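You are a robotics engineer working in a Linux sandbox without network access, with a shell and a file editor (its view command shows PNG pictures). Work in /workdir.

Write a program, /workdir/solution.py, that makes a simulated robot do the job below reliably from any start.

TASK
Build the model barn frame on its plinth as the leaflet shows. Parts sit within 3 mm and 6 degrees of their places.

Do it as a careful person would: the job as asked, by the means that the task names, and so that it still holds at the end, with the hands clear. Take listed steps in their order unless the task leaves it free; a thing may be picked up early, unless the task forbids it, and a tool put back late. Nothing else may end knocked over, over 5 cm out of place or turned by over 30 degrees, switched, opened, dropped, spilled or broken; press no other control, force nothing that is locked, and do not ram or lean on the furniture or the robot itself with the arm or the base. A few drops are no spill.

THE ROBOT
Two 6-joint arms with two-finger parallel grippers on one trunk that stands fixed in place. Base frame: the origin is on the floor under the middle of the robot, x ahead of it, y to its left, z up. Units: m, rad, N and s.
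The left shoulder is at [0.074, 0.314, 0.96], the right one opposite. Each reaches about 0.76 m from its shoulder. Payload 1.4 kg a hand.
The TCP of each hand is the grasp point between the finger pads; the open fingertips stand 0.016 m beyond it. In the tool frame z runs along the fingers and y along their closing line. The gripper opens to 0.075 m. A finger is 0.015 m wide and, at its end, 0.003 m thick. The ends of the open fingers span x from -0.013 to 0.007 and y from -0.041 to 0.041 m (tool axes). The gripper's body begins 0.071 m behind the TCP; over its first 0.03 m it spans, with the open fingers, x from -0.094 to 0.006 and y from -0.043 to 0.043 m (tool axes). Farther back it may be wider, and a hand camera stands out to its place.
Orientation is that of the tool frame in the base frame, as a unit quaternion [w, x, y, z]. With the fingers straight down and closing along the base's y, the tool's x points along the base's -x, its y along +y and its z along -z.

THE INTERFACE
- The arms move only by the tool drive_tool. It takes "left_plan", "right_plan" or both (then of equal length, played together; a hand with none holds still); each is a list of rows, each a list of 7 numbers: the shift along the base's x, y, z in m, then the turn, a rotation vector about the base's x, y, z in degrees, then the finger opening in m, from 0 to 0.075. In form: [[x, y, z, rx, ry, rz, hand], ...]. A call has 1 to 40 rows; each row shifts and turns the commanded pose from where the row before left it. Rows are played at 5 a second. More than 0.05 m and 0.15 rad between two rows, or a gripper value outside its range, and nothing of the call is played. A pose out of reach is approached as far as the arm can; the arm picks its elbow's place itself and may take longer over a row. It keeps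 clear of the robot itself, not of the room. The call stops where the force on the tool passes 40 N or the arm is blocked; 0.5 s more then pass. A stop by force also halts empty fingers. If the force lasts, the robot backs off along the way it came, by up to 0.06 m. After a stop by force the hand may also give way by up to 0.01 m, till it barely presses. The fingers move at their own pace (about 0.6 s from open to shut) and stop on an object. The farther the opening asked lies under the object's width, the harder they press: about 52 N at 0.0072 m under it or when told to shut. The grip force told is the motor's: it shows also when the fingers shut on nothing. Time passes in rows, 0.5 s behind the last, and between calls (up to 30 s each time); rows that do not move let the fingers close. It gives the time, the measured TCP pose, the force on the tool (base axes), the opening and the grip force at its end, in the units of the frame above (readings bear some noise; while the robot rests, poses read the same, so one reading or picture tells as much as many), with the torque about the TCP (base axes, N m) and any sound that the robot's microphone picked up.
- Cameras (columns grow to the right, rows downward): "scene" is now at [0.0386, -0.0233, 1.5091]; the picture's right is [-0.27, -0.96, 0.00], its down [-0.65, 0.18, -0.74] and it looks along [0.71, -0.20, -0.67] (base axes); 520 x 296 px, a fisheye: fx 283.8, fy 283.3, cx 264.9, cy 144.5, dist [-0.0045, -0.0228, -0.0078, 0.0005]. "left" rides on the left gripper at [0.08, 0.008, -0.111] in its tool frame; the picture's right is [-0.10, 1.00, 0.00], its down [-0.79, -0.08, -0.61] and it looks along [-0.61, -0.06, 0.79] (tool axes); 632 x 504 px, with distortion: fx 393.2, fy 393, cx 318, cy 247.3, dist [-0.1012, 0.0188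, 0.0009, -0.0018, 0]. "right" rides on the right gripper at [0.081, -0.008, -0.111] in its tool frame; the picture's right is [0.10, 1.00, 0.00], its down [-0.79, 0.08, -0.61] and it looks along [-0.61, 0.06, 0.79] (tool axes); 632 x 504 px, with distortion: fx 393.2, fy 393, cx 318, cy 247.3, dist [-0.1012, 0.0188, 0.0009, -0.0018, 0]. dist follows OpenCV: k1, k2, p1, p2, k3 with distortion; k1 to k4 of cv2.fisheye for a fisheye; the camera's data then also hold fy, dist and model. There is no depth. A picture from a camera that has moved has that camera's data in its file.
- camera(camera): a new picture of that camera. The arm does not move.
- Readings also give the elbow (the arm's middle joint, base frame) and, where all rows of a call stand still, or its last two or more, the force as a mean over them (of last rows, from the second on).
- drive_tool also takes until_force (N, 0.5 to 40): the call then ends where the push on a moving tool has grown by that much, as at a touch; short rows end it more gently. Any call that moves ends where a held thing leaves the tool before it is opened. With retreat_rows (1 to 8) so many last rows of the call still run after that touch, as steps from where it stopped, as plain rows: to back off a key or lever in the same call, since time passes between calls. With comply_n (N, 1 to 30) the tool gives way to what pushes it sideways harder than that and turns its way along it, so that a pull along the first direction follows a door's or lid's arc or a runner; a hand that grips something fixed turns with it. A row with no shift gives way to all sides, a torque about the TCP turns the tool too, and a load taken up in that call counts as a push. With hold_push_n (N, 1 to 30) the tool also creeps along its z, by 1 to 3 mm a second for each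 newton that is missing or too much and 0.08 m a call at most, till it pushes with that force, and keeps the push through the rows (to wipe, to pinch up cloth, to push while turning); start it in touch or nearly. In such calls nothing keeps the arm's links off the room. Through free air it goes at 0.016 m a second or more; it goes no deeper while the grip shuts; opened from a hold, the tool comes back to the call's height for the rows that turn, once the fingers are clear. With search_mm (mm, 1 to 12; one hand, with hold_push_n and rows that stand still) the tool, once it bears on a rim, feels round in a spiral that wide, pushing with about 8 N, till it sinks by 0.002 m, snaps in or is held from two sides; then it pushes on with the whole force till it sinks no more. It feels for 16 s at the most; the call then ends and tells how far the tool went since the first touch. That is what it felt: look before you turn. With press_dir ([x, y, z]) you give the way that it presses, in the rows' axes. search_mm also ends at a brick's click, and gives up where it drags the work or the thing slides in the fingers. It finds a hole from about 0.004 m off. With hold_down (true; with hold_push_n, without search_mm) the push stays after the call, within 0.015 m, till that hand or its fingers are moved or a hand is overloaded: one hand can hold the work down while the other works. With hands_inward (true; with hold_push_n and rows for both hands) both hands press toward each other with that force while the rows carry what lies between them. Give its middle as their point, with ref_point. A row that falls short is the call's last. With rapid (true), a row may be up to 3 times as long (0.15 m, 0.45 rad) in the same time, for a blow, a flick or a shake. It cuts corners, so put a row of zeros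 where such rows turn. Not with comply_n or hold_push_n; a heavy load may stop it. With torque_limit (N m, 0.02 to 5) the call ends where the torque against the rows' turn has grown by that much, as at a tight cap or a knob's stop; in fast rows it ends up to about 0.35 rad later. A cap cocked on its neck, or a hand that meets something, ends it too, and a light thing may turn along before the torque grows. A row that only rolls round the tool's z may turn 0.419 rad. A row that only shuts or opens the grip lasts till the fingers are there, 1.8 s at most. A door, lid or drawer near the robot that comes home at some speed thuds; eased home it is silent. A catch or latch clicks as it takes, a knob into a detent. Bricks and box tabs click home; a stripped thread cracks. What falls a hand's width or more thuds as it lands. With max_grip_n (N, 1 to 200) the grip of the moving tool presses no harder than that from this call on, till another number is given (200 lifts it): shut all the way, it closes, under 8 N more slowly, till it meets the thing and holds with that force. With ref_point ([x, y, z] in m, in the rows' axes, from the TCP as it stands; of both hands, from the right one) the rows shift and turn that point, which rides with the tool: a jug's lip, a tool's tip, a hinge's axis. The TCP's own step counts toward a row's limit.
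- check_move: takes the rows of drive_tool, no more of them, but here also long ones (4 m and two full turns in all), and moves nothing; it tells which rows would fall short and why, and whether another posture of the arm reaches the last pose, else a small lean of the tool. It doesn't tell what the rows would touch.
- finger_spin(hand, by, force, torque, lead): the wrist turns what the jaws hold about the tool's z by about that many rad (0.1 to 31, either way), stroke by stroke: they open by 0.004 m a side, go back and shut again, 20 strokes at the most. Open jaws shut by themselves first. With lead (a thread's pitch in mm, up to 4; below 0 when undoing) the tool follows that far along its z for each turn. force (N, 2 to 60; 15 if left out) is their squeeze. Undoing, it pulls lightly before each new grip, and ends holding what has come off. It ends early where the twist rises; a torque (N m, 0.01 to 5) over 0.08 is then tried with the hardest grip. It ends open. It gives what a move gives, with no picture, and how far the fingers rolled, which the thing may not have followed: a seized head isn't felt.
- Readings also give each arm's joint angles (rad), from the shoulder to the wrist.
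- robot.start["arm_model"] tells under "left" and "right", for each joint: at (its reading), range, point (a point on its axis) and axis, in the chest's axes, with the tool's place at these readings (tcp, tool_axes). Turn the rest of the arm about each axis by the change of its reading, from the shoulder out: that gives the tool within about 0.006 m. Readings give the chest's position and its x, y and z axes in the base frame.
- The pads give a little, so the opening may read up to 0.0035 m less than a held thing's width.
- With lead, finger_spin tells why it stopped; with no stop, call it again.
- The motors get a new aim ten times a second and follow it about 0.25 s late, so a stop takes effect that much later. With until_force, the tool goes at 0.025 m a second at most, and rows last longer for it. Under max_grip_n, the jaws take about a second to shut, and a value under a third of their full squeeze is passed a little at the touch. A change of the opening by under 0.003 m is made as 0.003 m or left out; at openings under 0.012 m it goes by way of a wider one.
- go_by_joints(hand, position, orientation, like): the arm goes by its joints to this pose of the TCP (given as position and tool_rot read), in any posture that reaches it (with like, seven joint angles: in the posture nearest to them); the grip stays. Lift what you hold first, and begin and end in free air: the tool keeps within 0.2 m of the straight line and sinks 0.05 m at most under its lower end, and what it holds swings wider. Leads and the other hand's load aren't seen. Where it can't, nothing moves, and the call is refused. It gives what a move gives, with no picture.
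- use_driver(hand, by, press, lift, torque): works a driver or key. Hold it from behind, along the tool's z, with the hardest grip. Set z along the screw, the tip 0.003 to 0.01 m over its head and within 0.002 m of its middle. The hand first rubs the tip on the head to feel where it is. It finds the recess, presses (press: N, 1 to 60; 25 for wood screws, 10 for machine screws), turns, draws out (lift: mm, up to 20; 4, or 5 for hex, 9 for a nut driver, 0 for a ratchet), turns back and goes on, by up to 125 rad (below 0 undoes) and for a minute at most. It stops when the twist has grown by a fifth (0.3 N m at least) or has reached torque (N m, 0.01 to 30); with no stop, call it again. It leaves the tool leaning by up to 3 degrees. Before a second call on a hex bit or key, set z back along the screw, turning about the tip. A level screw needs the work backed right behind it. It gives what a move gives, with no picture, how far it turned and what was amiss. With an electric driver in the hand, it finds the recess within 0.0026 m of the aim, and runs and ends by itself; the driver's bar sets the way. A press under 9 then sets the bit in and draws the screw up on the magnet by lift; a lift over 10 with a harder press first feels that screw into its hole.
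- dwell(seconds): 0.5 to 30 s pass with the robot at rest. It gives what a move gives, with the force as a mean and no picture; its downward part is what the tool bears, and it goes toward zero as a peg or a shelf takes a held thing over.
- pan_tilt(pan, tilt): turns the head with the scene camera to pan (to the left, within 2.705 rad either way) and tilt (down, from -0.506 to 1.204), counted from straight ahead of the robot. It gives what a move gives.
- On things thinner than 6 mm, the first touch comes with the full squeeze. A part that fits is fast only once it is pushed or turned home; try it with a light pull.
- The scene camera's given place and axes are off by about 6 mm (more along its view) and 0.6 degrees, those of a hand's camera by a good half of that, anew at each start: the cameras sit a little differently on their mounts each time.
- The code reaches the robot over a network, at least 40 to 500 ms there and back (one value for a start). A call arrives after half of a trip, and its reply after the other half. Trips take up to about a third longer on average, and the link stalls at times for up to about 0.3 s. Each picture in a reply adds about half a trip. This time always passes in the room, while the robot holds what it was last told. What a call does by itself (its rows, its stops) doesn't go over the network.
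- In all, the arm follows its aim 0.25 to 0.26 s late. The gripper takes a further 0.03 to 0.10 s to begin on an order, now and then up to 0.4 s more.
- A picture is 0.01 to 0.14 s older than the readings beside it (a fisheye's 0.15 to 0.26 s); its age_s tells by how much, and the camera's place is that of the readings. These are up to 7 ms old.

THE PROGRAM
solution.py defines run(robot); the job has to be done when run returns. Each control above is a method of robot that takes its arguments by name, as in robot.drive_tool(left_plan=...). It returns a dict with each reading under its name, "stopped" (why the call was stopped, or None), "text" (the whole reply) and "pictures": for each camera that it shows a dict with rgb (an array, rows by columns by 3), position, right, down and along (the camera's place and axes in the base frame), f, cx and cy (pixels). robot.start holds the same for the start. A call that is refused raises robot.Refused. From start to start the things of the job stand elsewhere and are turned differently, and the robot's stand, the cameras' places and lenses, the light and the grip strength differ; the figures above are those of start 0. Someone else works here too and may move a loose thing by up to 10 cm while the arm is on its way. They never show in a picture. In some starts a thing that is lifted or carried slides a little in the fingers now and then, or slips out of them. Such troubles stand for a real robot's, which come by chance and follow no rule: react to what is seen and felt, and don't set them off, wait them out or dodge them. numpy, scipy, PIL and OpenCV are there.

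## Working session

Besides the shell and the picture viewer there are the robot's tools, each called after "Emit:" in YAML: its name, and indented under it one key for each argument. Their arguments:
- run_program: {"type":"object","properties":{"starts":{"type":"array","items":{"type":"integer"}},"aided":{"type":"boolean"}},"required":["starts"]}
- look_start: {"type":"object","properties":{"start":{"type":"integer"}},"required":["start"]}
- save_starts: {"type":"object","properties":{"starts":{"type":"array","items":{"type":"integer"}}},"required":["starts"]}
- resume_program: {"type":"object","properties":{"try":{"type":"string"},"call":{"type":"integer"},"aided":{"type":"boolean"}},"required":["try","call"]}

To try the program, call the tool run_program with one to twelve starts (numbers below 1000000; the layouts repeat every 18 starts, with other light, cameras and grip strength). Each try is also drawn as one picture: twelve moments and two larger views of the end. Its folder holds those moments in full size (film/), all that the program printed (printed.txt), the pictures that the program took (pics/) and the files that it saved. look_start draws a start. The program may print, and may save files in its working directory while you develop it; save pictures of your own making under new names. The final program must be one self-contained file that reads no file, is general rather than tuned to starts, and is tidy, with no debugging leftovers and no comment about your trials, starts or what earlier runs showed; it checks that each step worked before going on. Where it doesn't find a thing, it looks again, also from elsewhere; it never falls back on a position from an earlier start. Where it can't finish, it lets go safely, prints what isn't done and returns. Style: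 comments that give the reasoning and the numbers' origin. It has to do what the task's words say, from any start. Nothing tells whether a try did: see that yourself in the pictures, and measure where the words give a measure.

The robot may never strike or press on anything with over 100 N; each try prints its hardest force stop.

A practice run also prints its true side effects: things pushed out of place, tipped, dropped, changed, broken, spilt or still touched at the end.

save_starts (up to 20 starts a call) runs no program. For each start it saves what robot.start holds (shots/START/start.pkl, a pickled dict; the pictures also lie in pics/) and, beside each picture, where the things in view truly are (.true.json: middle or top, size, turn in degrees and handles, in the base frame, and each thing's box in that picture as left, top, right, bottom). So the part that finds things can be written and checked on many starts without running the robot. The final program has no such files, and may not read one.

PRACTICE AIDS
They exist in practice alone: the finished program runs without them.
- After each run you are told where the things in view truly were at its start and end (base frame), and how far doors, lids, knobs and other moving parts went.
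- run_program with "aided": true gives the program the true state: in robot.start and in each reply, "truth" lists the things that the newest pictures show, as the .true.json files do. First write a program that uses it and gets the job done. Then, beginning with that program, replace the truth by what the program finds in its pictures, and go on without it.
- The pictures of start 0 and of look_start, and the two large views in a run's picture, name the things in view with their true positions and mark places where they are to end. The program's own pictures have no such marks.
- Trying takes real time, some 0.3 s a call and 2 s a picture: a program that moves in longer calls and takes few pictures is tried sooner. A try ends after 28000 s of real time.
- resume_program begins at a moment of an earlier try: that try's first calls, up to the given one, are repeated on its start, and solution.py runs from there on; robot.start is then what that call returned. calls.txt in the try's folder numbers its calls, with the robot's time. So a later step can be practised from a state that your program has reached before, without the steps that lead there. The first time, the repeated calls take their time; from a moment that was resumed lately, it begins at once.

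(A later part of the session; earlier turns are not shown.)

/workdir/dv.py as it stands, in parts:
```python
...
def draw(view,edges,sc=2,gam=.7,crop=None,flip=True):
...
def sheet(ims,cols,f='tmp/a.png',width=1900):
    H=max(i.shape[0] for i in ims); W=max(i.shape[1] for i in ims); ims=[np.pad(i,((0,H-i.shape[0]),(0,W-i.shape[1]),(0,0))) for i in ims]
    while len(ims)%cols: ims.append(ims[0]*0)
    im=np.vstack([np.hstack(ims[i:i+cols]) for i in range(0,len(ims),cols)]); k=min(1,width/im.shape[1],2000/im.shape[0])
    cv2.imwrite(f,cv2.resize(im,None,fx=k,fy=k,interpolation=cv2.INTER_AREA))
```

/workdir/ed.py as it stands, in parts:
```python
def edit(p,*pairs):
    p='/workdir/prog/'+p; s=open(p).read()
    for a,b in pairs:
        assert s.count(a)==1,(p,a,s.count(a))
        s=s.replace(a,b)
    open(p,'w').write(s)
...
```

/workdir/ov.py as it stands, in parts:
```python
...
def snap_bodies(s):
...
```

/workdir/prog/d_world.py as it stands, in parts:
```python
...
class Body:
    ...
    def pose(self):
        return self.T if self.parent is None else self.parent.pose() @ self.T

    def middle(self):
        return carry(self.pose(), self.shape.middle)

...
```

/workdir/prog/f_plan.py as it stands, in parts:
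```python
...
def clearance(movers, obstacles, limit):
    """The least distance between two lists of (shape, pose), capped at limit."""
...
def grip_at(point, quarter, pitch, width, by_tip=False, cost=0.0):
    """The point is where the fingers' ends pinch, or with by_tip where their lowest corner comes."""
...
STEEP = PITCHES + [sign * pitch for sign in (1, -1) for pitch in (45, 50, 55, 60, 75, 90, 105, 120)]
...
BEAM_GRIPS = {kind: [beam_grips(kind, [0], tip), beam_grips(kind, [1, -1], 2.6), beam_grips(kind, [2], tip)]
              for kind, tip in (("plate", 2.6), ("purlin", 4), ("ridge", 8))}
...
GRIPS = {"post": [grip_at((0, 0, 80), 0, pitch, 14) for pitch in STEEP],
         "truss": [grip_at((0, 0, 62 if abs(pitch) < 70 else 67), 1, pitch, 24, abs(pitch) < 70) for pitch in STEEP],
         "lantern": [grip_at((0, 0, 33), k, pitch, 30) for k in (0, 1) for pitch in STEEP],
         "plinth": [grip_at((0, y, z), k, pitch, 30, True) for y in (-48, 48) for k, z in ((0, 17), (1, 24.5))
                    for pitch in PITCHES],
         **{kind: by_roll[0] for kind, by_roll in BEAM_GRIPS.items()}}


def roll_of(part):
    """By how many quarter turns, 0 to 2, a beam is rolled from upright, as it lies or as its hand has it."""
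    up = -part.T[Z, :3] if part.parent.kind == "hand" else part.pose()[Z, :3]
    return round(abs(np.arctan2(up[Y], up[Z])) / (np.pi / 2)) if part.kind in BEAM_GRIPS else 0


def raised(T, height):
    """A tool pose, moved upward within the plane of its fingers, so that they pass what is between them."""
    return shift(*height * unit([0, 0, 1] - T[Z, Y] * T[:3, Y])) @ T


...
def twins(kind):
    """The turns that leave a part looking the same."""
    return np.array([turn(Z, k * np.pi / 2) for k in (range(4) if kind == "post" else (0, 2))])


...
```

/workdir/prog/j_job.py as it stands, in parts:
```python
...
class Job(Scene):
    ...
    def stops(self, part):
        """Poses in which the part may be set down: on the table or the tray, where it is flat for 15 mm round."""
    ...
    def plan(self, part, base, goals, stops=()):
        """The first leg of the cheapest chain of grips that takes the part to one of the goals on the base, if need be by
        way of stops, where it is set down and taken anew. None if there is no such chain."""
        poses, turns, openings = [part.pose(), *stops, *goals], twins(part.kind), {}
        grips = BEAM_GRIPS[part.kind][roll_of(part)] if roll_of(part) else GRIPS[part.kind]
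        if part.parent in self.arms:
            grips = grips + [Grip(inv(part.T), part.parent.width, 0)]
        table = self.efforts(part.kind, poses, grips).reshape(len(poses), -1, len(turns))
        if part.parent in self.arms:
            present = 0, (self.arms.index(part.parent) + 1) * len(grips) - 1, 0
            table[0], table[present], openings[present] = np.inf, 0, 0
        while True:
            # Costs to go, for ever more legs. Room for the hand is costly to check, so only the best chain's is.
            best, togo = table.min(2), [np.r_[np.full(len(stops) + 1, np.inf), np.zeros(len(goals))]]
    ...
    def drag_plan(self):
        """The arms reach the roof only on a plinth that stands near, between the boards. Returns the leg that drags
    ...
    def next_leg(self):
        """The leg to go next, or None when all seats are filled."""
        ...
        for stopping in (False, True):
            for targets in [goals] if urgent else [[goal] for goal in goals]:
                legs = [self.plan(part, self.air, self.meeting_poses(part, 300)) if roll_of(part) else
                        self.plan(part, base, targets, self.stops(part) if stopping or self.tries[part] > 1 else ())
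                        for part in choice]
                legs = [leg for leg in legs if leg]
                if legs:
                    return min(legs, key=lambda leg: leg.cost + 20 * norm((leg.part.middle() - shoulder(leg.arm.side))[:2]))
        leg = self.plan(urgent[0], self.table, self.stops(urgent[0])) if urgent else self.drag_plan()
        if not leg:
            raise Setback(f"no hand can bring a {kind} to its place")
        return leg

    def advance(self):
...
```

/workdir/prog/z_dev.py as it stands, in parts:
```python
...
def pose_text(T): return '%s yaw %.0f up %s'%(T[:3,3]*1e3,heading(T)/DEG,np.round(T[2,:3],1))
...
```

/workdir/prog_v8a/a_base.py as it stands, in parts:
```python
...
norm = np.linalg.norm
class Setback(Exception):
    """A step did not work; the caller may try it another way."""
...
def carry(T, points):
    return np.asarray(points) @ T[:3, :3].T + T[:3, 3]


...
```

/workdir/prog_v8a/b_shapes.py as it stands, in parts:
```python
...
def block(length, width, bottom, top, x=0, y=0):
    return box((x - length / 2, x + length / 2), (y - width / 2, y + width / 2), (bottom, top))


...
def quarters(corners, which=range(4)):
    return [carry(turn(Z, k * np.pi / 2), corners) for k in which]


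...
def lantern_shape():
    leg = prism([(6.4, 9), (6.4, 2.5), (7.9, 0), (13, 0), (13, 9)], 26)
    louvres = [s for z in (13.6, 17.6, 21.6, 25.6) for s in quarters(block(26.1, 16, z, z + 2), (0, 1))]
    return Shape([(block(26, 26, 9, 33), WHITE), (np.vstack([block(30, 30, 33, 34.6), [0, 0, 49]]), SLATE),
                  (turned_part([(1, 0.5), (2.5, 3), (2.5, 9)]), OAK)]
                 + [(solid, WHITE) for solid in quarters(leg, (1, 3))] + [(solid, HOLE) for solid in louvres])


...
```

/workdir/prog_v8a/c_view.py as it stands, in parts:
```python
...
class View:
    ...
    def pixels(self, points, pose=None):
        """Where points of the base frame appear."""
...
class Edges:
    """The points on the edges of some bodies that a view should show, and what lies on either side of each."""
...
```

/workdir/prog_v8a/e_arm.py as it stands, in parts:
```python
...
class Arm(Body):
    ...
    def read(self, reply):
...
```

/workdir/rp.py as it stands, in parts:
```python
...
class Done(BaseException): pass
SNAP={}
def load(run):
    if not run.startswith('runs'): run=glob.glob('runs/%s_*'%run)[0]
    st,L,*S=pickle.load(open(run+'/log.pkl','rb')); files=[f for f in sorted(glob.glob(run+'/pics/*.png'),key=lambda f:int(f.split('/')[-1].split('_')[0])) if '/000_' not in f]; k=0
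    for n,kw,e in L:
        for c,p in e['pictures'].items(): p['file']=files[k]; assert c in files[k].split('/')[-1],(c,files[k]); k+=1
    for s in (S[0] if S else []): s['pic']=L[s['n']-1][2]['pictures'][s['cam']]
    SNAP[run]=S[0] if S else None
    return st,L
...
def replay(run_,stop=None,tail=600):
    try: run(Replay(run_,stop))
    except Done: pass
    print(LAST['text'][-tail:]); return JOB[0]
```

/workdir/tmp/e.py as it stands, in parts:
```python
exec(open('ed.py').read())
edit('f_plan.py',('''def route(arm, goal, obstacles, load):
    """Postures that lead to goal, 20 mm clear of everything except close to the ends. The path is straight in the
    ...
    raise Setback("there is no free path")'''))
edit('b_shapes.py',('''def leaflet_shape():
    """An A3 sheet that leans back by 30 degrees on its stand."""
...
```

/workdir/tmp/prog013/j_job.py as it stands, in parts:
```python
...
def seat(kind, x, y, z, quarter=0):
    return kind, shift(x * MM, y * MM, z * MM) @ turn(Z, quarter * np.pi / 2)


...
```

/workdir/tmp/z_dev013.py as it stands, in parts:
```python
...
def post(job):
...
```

```bash
cd /workdir; cat > z8.py <<'E'
# replay and pickle the job state
exec(open('rp.py').read())
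import dill
E
python -c "import dill" 2>&1; python -c "import cloudpickle" 2>&1; cat > z8.py <<'E'
# z8.py run stop : replay to a call and save the job's state in tmp/job_RUN_STOP.pkl
exec(open('rp.py').read())
r,stop=sys.argv[1],int(sys.argv[2])
_nl=Job.next_leg
def nl(self):
    if len(self.robot.log)>=stop: raise Done()
    return _nl(self)
Job.next_leg=nl
job=replay(r,None,300); n=len(job.robot.log)
job.robot=None
for a in job.arms: a.robot=None
pickle.dump(job,open('tmp/job_%s_%d.pkl'%(r.split('start')[1],stop),'wb')); print('saved at',n)
E
(python z8.py runs/025_start304 199; python z8.py runs/025_start306 433) > tmp/o1 2>&1 & (python z8.py runs/025_start305 185; python z8.py runs/025_start303 512) > tmp/o2 2>&1; wait; grep -h "saved\|DIVERGED\|Error" tmp/o1 tmp/o2; grep -v '^ *[0-9]' runs/025_start303/log.txt | sed -n '/DROP 462/,$p' | cut -c1-150; grep -v '^ *[0-9]' runs/025_start307/log.txt | sed -n '/DROP 105/,/DROP 253/p' | cut -c1-150
```

```text
Traceback (most recent call last):
  File "<string>", line 1, in <module>
    import dill
ModuleNotFoundError: No module named 'dill'
Traceback (most recent call last):
  File "<string>", line 1, in <module>
    import cloudpickle
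ModuleNotFoundError: No module named 'cloudpickle'
saved at 199
saved at 433
saved at 185
saved at 512
!DROP 462 truss 0.19 [548.4 297.2 873.7]
!at 464 Setback: the truss has left the fingers
guess truss [557.7 293.3 750.1] yaw -93 up [-0.  0.  1.] (0.9s)
adopt truss False [557.7 293.3 750.1] yaw -93 up [-0.  0.  1.] (0.6s)
guess truss [557.1 295.3 750.1] yaw -95 up [-0.   0.1  1. ] (1.4s)
adopt truss True [545.9 295.9 759.2] yaw 85 up [-0.   1.   0.3] (0.6s)
!verified 474 truss [545.7 296.3 759.8] yaw 85 up [0.  1.  0.3] (5.7s)
LEG truss left cost 13.1 pitch 40 open 16/16 to [395.8  46.5 859.7] yaw 179 up [0. 0. 1.]  (0.0s)
LEG truss left cost 25.9 pitch 105 open 16/16 to [458.4 463.6 746.8] yaw 23 up [ 0. -1. -0.] STOP (0.4s)
!at 511 Setback: the truss lies otherwise than it seemed
DRAG from [395.8  46.3 739.8] yaw 89 up [-0.  0.  1.] none (1.0s)
  x next_leg no hand can bring a truss to its place
!at 512 Setback: no hand can bring a truss to its place
LEG truss left cost 33.1 pitch 120 open 16/16 to [500.2 452.2 746.8] yaw 18 up [ 0. -1. -0.] STOP (0.4s)
LEG truss left cost 14.8 pitch 60 open 16/16 to [396.9 142.4 859.8] yaw -1 up [-0. -0.  1.]  (0.4s)
LEG purlin right cost 13.0 pitch 20 open 16/16 to [433.7  46.  893.8] yaw 89 up [-0.  0.  1.]  (0.0s)
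LEG purlin right cost 11.6 pitch 20 open 16/16 to [357.8  46.9 893.8] yaw 89 up [-0.  0.  1.]  (0.0s)
LEG ridge right cost 12.5 pitch 30 open 16/16 to [395.8  46.4 919.7] yaw 89 up [-0.  0.  1.]  (0.0s)
LEG lantern right cost 14.3 pitch 60 open 16/16 to [396.1  46.2 932.7] yaw -91 up [-0.  0.  1.]  (0.0s)
!DROP 644 lantern 0.25 [ 464.  -290.1  822.2]
!at 646 Setback: the lantern has left the fingers
guess lantern [ 518.3 -268.3  762.9] yaw -15 up [0.  1.  0.1] (1.0s)
adopt lantern True [ 518.  -268.3  761.7] yaw -12 up [0. 1. 0.] (0.5s)
!verified 654 lantern [ 518.5 -268.2  761.2] yaw -12 up [0.  1.  0.1] (3.4s)
LEG lantern right cost 13.9 pitch 40 open 16/16 to [396.   46.2 932.6] yaw -91 up [-0.  0.  1.]  (0.0s)
!at 675 Setback: the fingers did not get round the lantern
LEG lantern right cost 19.8 pitch 40 open 16/16 to [396.   46.2 932.6] yaw -91 up [-0.  0.  1.]  (0.3s)
!at 696 Setback: the fingers did not get round the lantern
LEG lantern right cost 20.1 pitch 60 open 16/16 to [396.   46.2 932.6] yaw -91 up [-0.  0.  1.]  (0.3s)
The frame is built.
!DROP 105 post 0.73 [283.4   1.7 867.6]
!at 111 Setback: the post is not where it was
LEG post left cost 10.1 pitch 0 open -5/16 to [281.9 385.  739.9] yaw 84 up [-0. -0.  1.] STOP (0.3s)
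!at 123 Setback: the post is not where it was
guess post [291.3 360.6 749.1] yaw -158 up [0.9 0.4 0.2] (0.9s)
adopt post True [300.8 473.  748.9] yaw -5 up [0. 1. 0.] (0.4s)
!verified 134 post [301.3 473.2 747.4] yaw -5 up [ 0.  1. -0.] (4.1s)
LEG post left cost 10.6 pitch 10 open 16/16 to [260.5 -79.4 753.9] yaw -99 up [0. 0. 1.]  (0.6s)
LEG post left cost 10.4 pitch 0 open 16/16 to [385.2  95.2 753.9] yaw -99 up [0. 0. 1.]  (0.3s)
LEG post left cost 10.4 pitch 0 open 16/16 to [275.4  15.4 753.9] yaw -99 up [0. 0. 1.]  (0.4s)
LEG post left cost 13.8 pitch 45 open 16/16 to [290.4 110.3 753.9] yaw 81 up [-0. -0.  1.]  (0.3s)
LEG plate right cost 10.7 pitch 10 open 16/16 to [370.3   0.4 849.9] yaw 81 up [-0. -0.  1.]  (0.1s)
!DROP 253 plate 0.12 [ 410.7 -179.6  811.3]
```

```bash
cd /workdir; sed -n '/verified 654/,/at 696/p' runs/025_start303/log.txt | cut -c1-140; sed -n '/LEG truss left cost 25.9/,/at 511/p' runs/025_start303/log.txt | cut -c1-140; for p in "304 128" "305 115" "306 365" "303 659"; do set -- $p; python ov.py runs/025_start$1 -c 1 $2; cp tmp/a.png tmp/a$1.png; done; python - <<'E'
import cv2,numpy as np
I=[cv2.resize(cv2.imread(f'tmp/a{s}.png'),(760,606),interpolation=cv2.INTER_AREA) for s in (304,305,306,303)]
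cv2.imwrite('tmp/a.png',np.vstack([np.hstack(I[:2]),np.hstack(I[2:])]))
E
```

```text
!verified 654 lantern [ 518.5 -268.2  761.2] yaw -12 up [0.  1.  0.1] (3.4s)
LEG lantern right cost 13.9 pitch 40 open 16/16 to [396.   46.2 932.6] yaw -91 up [-0.  0.  1.]  (0.0s)
657 r  reach d[ 0.1 -0.1  0.5] err[ 3.  -1.4 69.4][-0.5 -1.2  0.1] lantern:179/0.70 vl30 low 
660 r  reach d[ 0.2 -0.6  0.4] err[ 0.8 -1.4 25.5][-0.3 -0.4  0.3] lantern:181/0.73 low 
662 r  reach d[-0.   0.2 -0.3] err[ 2.2 -2.   4.2][-0.2 -0.5 -0.4] lantern:186/0.74 low 
666 r  reach d[ 0.5 -0.4  0.8] err[-0.8 -0.5 27.1][-0.1  0.3 -0.2] lantern:180/0.73 low 
668 r  reach d[-0.1 -0.2  0.2] err[-0.8 -0.5  4.5][ 0.6  0.3 -0.1] lantern:187/0.75 low 
672 r  reach d[ 0.  -0.1 -0.1] err[ 0.9 -0.3 26.1][ 0.2 -0.6  0.1] lantern:183/0.73 low 
674 r  reach d[-0.1 -0.   0.4] err[-0.7 -0.8  5.3][ 0.8 -0.4 -0.2] lantern:191/0.74 low 
!at 675 Setback: the fingers did not get round the lantern
LEG lantern right cost 19.8 pitch 40 open 16/16 to [396.   46.2 932.6] yaw -91 up [-0.  0.  1.]  (0.3s)
678 r  reach d[ 0.5 -1.   0.4] err[-0.1 -3.1 67. ][-0.  -0.4 -0.3] lantern:178/0.71 low 
681 r  reach d[ 0.2  0.5 -0.1] err[-0.6 -0.9 25. ][-0.  -0.1  0. ] lantern:182/0.71 low 
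683 r  reach d[-0.5 -0.2 -0.1] err[-0.7 -0.9  3.9][ 0.3  0.3 -0. ] lantern:188/0.75 low 
687 r  reach d[-0. -0.  0.] err[-1.   0.1 26.3][ 0.1 -0.2  0.1] lantern:183/0.72 low 
689 r  reach d[-0.4  0.3 -0.3] err[ 0.2 -0.6  4.3][ 0.2 -0.4 -0.2] lantern:187/0.73 low 
693 r  reach d[0.  0.2 0. ] err[ 0.3  0.4 25.9][ 0.1  0.5 -0.3] lantern:179/0.72 low 
695 r  reach d[0.2 0.1 0.5] err[-0.4 -1.2  4.2][ 0.2 -0.3 -0.1] lantern:188/0.70 low 
!at 696 Setback: the fingers did not get round the lantern
LEG truss left cost 25.9 pitch 105 open 16/16 to [458.4 463.6 746.8] yaw 23 up [ 0. -1. -0.] STOP (0.4s)
511 l  reach d[ 0.5 -0.   0.5] err[-7.1  2.7 67.6][ -0.9 -14.2   0.3] truss:201/0.72 low 
!at 511 Setback: the truss lies otherwise than it seemedTraceback (most recent call last):
  File "/workdir/ov.py", line 22, in <module>
    w,v,B,O=snap_bodies(S[int(x)]); im=draw(v,None if raw else Edges(v,B,O),3 if crop else 2,crop=crop); cv2.putText(im,x,(5,30),0,1,(255,0,255),2); ims.append(im)
                        ~^^^^^^^^
KeyError: 659
```

View /workdir/tmp/a.png

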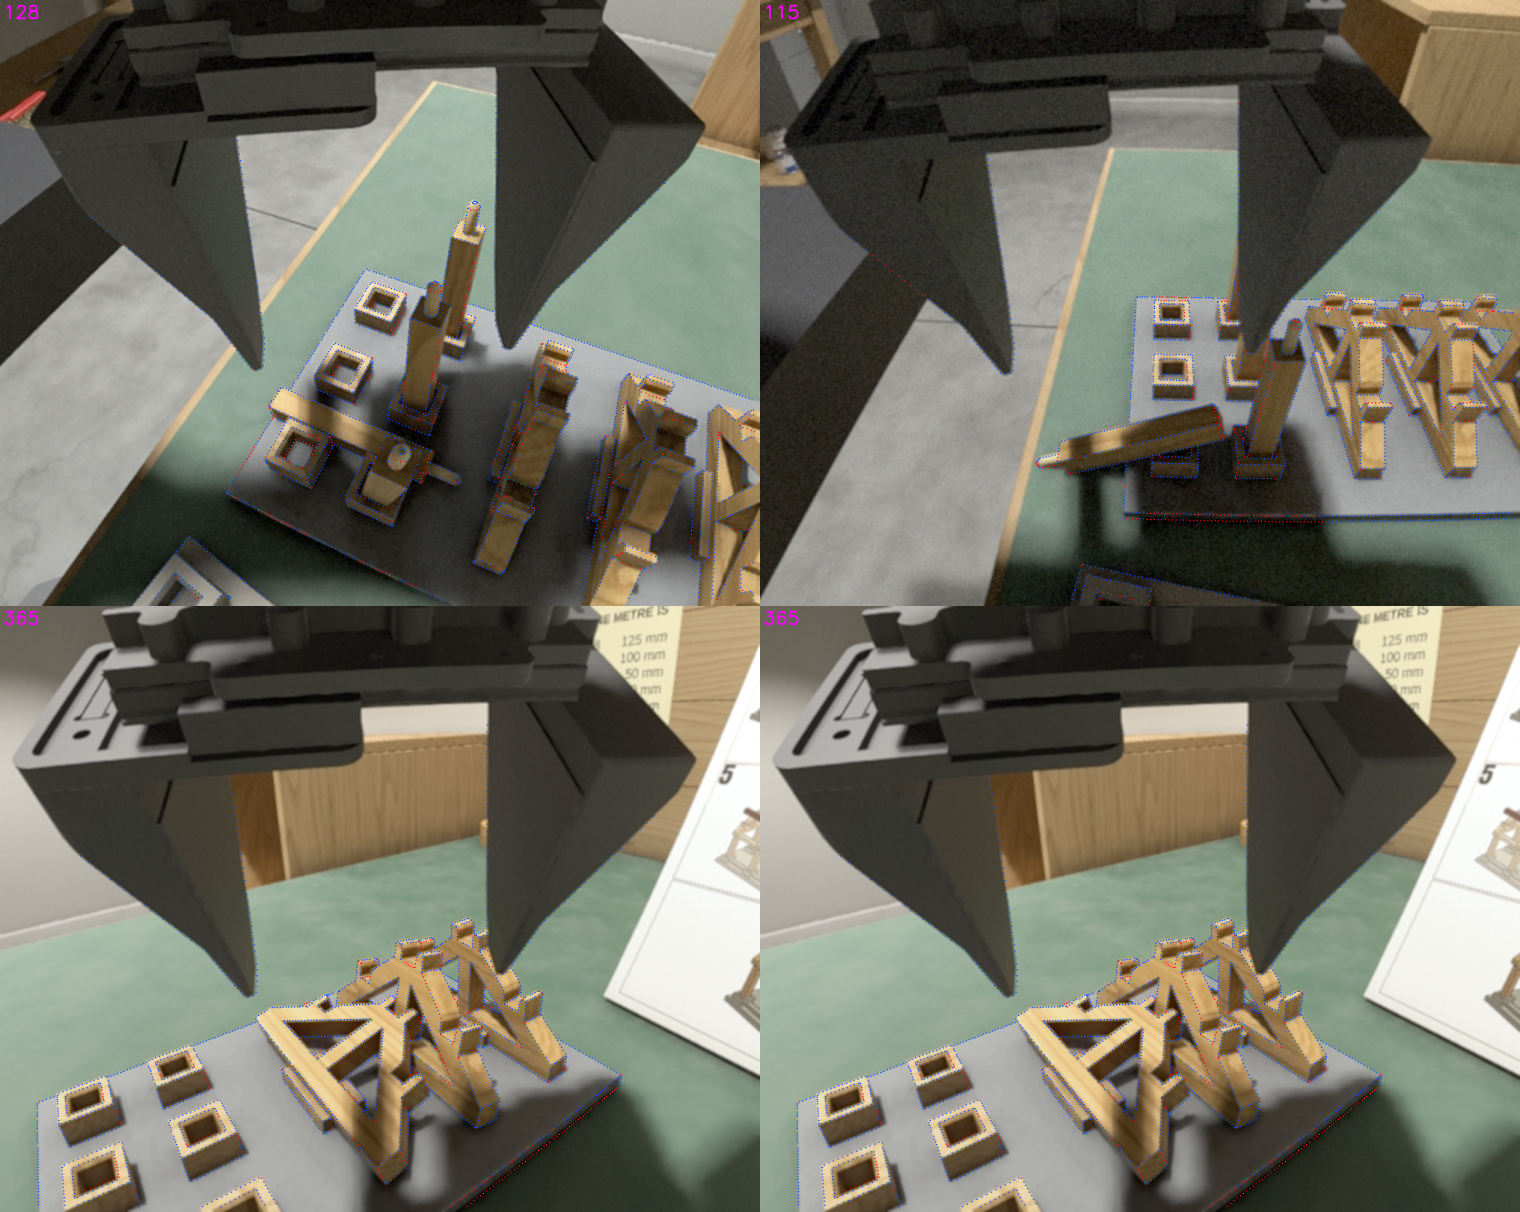

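```bash
cd /workdir; python ov.py runs/025_start303 -c 2 666 668; cat > z9.py <<'E'
exec(open('rp.py').read())
st,L=load('runs/025_start303')
for n in (659,661,665,667,671,673):
    e=L[n-1][2]; print(n,L[n-1][0],np.array(e['right_position'])*1e3,e['right_force'])
print([t for t in L[667][2]['truth'] if 'lantern' in t['name'] or 'board' in t['name']])
E
python z9.py
```

```text
659 drive_tool [ 517.8 -311.2  797.1] [-6.0, 4.1, 3.3]
661 drive_tool [ 519.1 -311.9  775.8] [-3.9, 2.1, 3.1]
665 drive_tool [ 516.  -310.3  799. ] [-6.0, 3.9, 2.3]
667 drive_tool [ 516.3 -310.9  776. ] [-5.4, 2.7, 4.8]
671 drive_tool [ 518.1 -310.   797.9] [-2.8, 2.0, 2.3]
673 drive_tool [ 516.6 -311.   776.8] [-6.8, 5.1, 4.7]
[{'name': 'roof lantern', 'centre': [0.513, -0.29, 0.762], 'size': [0.03, 0.03, 0.049], 'yaw': -13.0, 'tilt': 87, 'foot_top_z': [0.746, 0.779]}]
```

View /workdir/tmp/a.png

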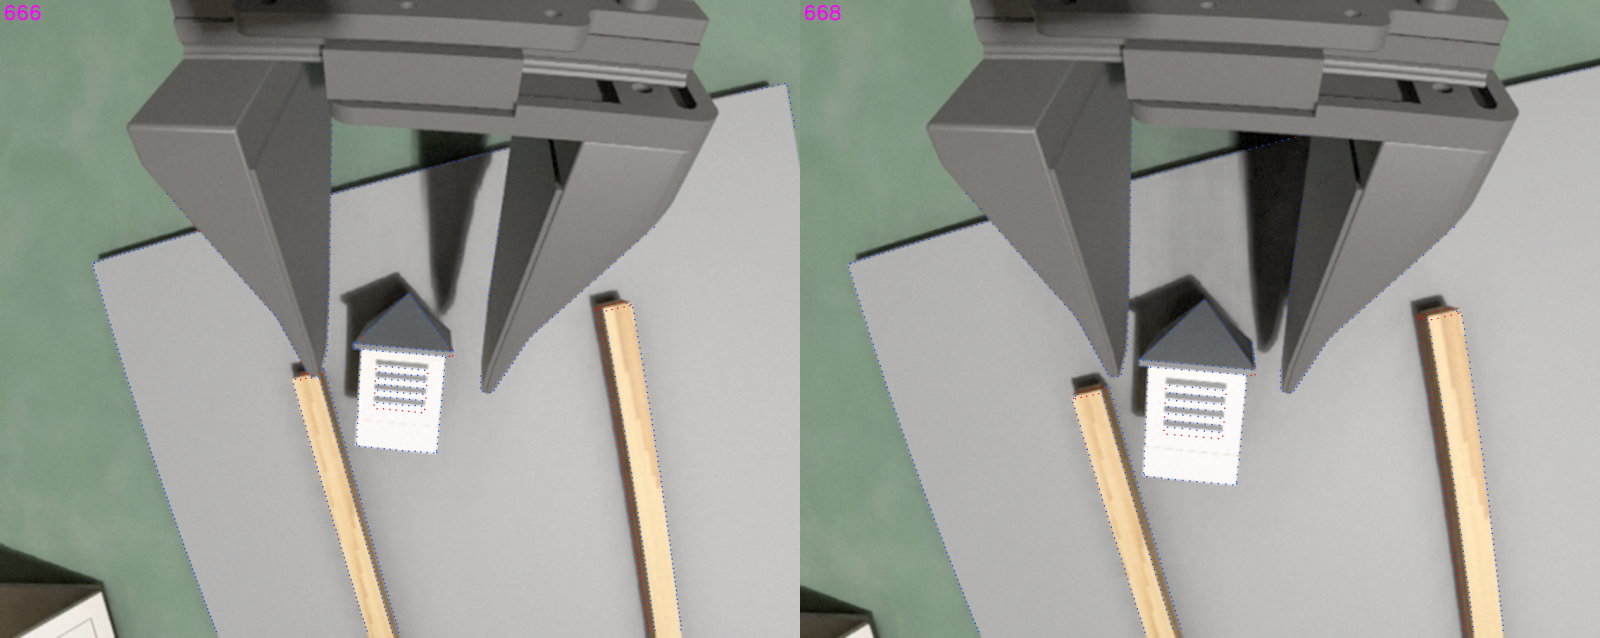

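```bash
cd /workdir; cat ov.py | head -30; python ov.py runs/025_start303 -c 2 -z 230 220 420 420 668 657
```

```text
# ov.py run [-c cols] [-z x0,y0,x1,y1] [-r] n1 n2 ... : overlays of snapshots
exec(open('rp.py').read())
TABLE=Shape([(box((200,780),(-600,700),(-20,0)),MAT)],.02)
FING={(s,c):finger_shape(s,c) for s in (1,-1) for c in (True,False)}
def snap_bodies(s):
    w=World(); cam=Body(w,'camera',None,s['eye'],spread(0,0)); v=View(dict(s['pic'],rgb=cv2.imread(s['pic']['file'])[...,::-1].copy()),cam)
    B=[]; O=[]; k=0; side=1 if s['cam']=='left' else -1
    for kind,T,par,_ in s['things']:
        sh=TABLE if kind=='table' else SHAPES.get(kind)
        if kind=='finger':
            sg=(1,-1)[k%2]; sd=side if k<2 else -side; k+=1; sh=FING[sg,sg==sd]
        (O if kind in('table','hand','leaflet') or k>2 else B).append(Body(w,kind,None,T,spread(0,0),sh))
    return w,v,B,O
if __name__=='__main__' and len(sys.argv)>2:
    a=sys.argv[1:]; run_=a.pop(0); st,L=load(run_); S={s['n']:s for s in list(SNAP.values())[0]}; cols=3; crop=None; raw=False; ims=[]
    while a:
        x=a.pop(0)
        if x=='-c': cols=int(a.pop(0))
        elif x=='-z': crop=list(map(int,a.pop(0).split(',')))
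        elif x=='-r': raw=not raw
        else:
            w,v,B,O=snap_bodies(S[int(x)]); im=draw(v,None if raw else Edges(v,B,O),3 if crop else 2,crop=crop); cv2.putText(im,x,(5,30),0,1,(255,0,255),2); ims.append(im)
    sheet(ims,cols,width=1600)Traceback (most recent call last):
  File "/workdir/ov.py", line 22, in <module>
    w,v,B,O=snap_bodies(S[int(x)]); im=draw(v,None if raw else Edges(v,B,O),3 if crop else 2,crop=crop); cv2.putText(im,x,(5,30),0,1,(255,0,255),2); ims.append(im)
                        ~^^^^^^^^
KeyError: 220
```

View /workdir/tmp/a.png

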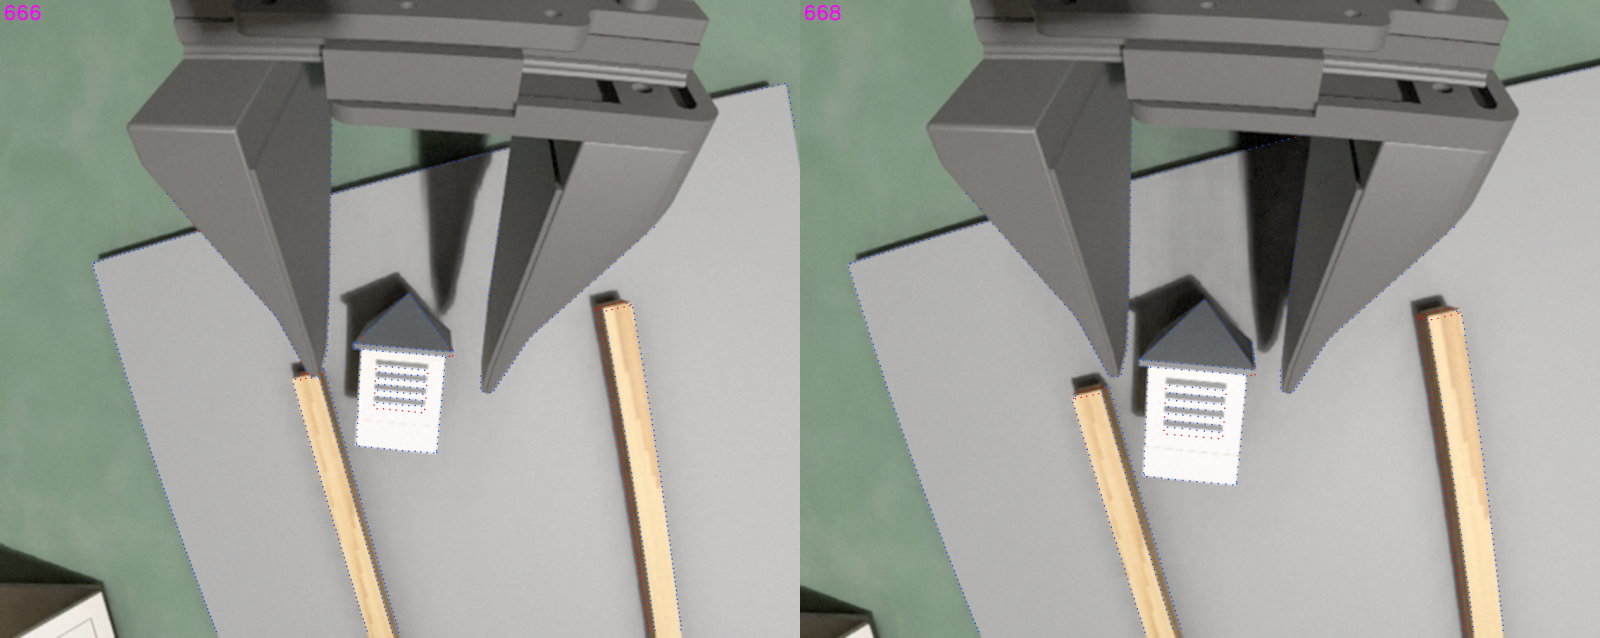

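```bash
cd /workdir; cat > z10.py <<'E'
sys_args=None
exec(open('ov.py').read().split("if __name__")[0])
ims=[]
for r,ns in (('runs/025_start303',None),('runs/024_start218',None)):
    st,L=load(r); S=SNAP[r]; C=[]
    for s in S:
        for kind,T,par,f in s['things']:
            if kind=='lantern' and f[0]>120: C.append((norm(T[:3,3]-s['eye'][:3,3]),s,T))
    C=[c for c in C if c[0]<.2]
    for d,s,T in [C[i] for i in np.linspace(0,len(C)-1,4).astype(int)]:
        w,v,B,O=snap_bodies(s); u=v.pixels(carry(T,[0,0,.024])[None])[0].astype(int); u=np.clip(u,70,v.size-70)
        im=draw(v,Edges(v,B,O),3,crop=(632-u[0]-66,504-u[1]-66,632-u[0]+66,504-u[1]+66)); cv2.putText(im,str(s['n']),(5,30),0,1,(255,0,255),2); ims.append(im)
sheet(ims,4,width=1600)
E
grep -n "def draw" -A14 dv.py; python z10.py
```

```text
6:def draw(view,edges,sc=2,gam=.7,crop=None,flip=True):
7-    im=cv2.resize(((view.rgb[...,::-1]/255.)**gam*255).astype(np.uint8),None,fx=sc,fy=sc,interpolation=cv2.INTER_CUBIC)
8-    if edges is not None and len(edges.owner):
9-        w=edges.measure(.8)[1]
10-        for p,k in zip(view.pixels(edges.points()),w):
11-            x,y=np.round((p+.5)*sc-.5).astype(int); im[max(y-1,0):y+1,max(x-1,0):x+1]=(255,80,0) if k>.3 else (0,0,255)
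12-    if not view.fisheye and flip: im=im[::-1,::-1]
13-    if crop is not None: im=im[int(crop[1]*sc):int(crop[3]*sc),int(crop[0]*sc):int(crop[2]*sc)]
14-    return np.ascontiguousarray(im)
15-def sheet(ims,cols,f='tmp/a.png',width=1900):
16-    H=max(i.shape[0] for i in ims); W=max(i.shape[1] for i in ims); ims=[np.pad(i,((0,H-i.shape[0]),(0,W-i.shape[1]),(0,0))) for i in ims]
17-    while len(ims)%cols: ims.append(ims[0]*0)
18-    im=np.vstack([np.hstack(ims[i:i+cols]) for i in range(0,len(ims),cols)]); k=min(1,width/im.shape[1],2000/im.shape[0])
19-    cv2.imwrite(f,cv2.resize(im,None,fx=k,fy=k,interpolation=cv2.INTER_AREA))
```

View /workdir/tmp/a.png

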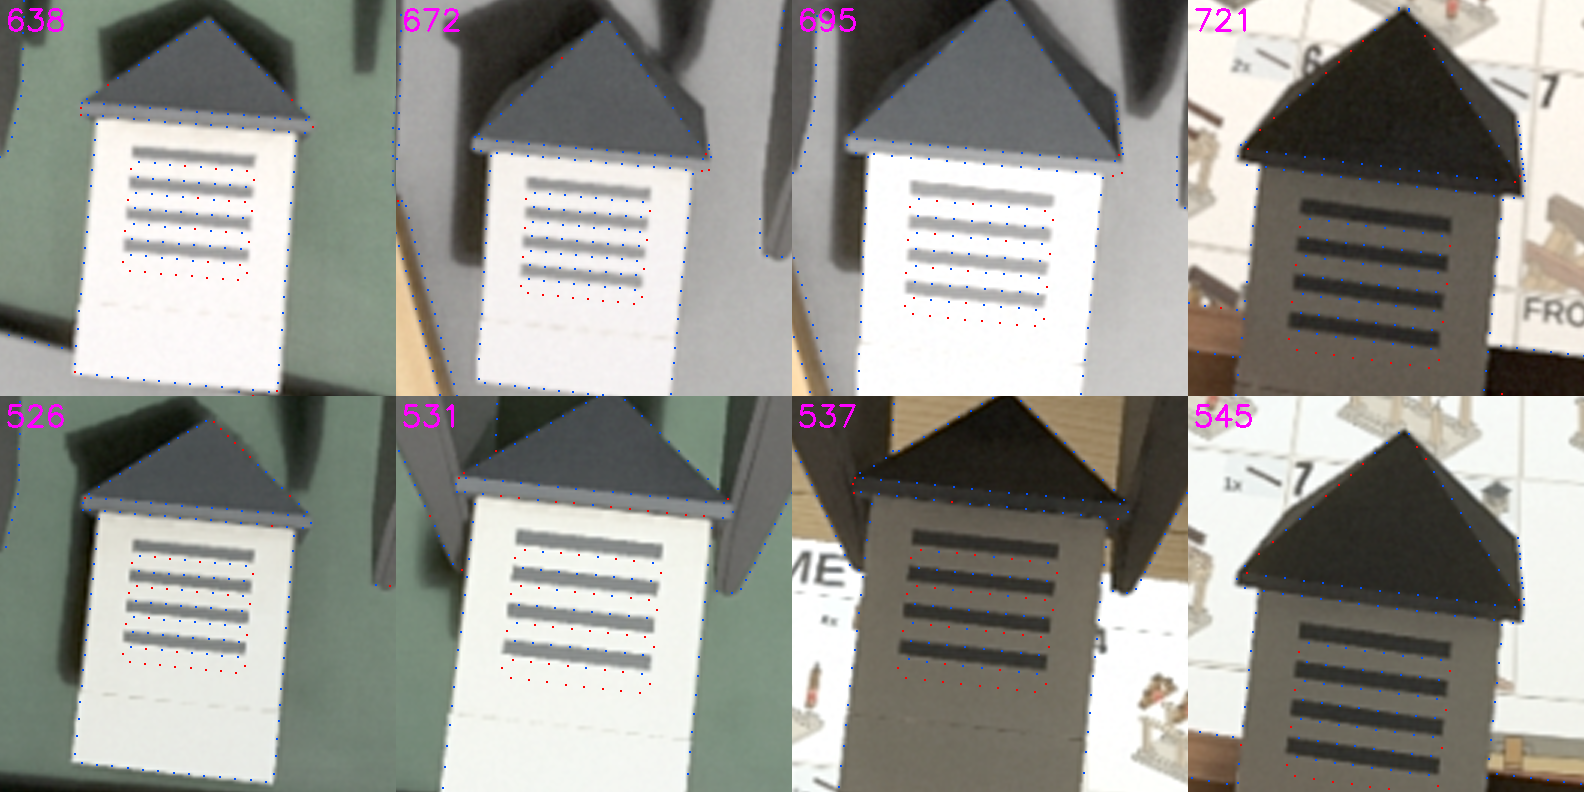

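```bash
cd /workdir; python - <<'E'
exec(open('ed.py').read())
edit('b_shapes.py',("for z in (13.6, 17.6, 21.6, 25.6) for s in quarters(block(26.1, 16, z, z + 2), (0, 1))","for z in (15.7, 19.7, 23.7, 27.7) for s in quarters(block(26.1, 16, z, z + 1.6), (0, 1))"))
edit('f_plan.py',('''         **{kind: by_roll[0] for kind, by_roll in BEAM_GRIPS.items()}}
''','''         **{kind: by_roll[0] for kind, by_roll in BEAM_GRIPS.items()}}
# Fallen among the holders and rails, a post may leave room anywhere along its length, and a truss at its king post.
SPARE_GRIPS = {kind: [grip_at((0, 0, z), quarter, pitch, width, cost=2) for z in spots for pitch in STEEP if abs(pitch) >= 60]
               for kind, spots, quarter, width in (("post", range(8, 92, 7), 0, 14), ("truss", (21, 25, 29), 1, 10))}
'''),
('''def raised(T, height):''','''def grips_for(part):
    if part.kind in BEAM_GRIPS:
        return BEAM_GRIPS[part.kind][roll_of(part)]
    fallen = part.pose()[Z, Z] < 0.9
    return GRIPS[part.kind] + (SPARE_GRIPS.get(part.kind, []) if fallen else [])


def raised(T, height):'''))
edit('j_job.py',('''        poses, turns, openings = [part.pose(), *stops, *goals], twins(part.kind), {}
        grips = BEAM_GRIPS[part.kind][roll_of(part)] if roll_of(part) else GRIPS[part.kind]
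''','''        poses, grips, turns, openings = [part.pose(), *stops, *goals], grips_for(part), twins(part.kind), {}
'''),
('''        leg = self.plan(urgent[0], self.table, self.stops(urgent[0])) if urgent else self.drag_plan()
        if not leg:
            raise Setback(f"no hand can bring a {kind} to its place")
        return leg
''','''        return self.way_out((urgent or choice)[0], loose, bool(urgent))

    def way_out(self, part, loose, urgent):
        """For a part that cannot be brought to a seat. If a hand gets at it, it is set aside where that is urgent, and
        else the plinth is moved nearer. If none does, its neighbours are cleared away. Failing all that, it may have
        settled since it was seen, and is searched for afresh."""
        leg, held = self.plan(part, self.table, self.stops(part)), part.parent in self.arms
        if leg and not urgent:
            leg = self.drag_plan()
        elif not held:
            gaps = {other: clearance([(part.shape, part.pose())], [(other.shape, other.pose())], 0.06) for other in loose}
            for other in sorted(loose, key=gaps.get):
                if not leg and other is not part and gaps[other] < 0.06:
                    leg = self.plan(other, self.table, [T for T in self.stops(other) if norm(T[:3, 3] - part.middle()) > 0.2])
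        if not leg:
            part.lost = not held
            raise Setback(f"no hand can bring the {part.kind} to its place")
        return leg
'''))
E
./mk.sh; cat > z11.py <<'E'
exec(open('rp.py').read())
for f in sys.argv[1:]:
    job=pickle.load(open('tmp/job_%s.pkl'%f,'rb')); print(f,[pose_text(p.pose()) for p in job.parts if p.pose()[2,2]<.9 and p.kind!='lantern'])
    for _ in range(2):
        try: job.next_leg()
        except Setback as e: pass
E
python z11.py 304_199 305_185 306_433 303_512
```

```text
304_199 ['[298.3 379.5 753.2] yaw 90 up [-0.  1.  0.]']
LEG truss left cost 10.6 pitch 10 open 16/16 to [500.6 242.  739.3] yaw -63 up [-0.  0.  1.] STOP (3.4s)
LEG truss left cost 10.6 pitch 0 open 16/16 to [527.1 272.2 739.3] yaw 160 up [-0. -0.  1.] STOP (3.5s)
305_185 ['[357.1 317.6 787.9] yaw -88 up [ 0.1  0.9 -0.4]']
LEG post left cost 38.9 pitch 105 open 16/16 to [471.1 177.3 746.9] yaw 24 up [1. 0. 0.] STOP (1.7s)
LEG post left cost 39.7 pitch 105 open 16/16 to [498.4 156.4 746.9] yaw 23 up [ 1. -0. -0.] STOP (1.8s)
306_433 ['[540.3 360.  764.2] yaw 90 up [-0.  1.  0.]']
  x next_leg no hand can bring the truss to its place
  x next_leg no hand can bring the truss to its place
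303_512 ['[547.3 296.4 763.6] yaw 86 up [-0.  1.  0.]']
LEG truss left cost 30.5 pitch 105 open 16/16 to [526.5 481.4 746.8] yaw 173 up [-0. -1.  0.] STOP (0.4s)
LEG truss left cost 30.9 pitch 105 open 16/16 to [531.3 453.9 746.8] yaw 27 up [ 0. -1. -0.] STOP (0.5s)
```

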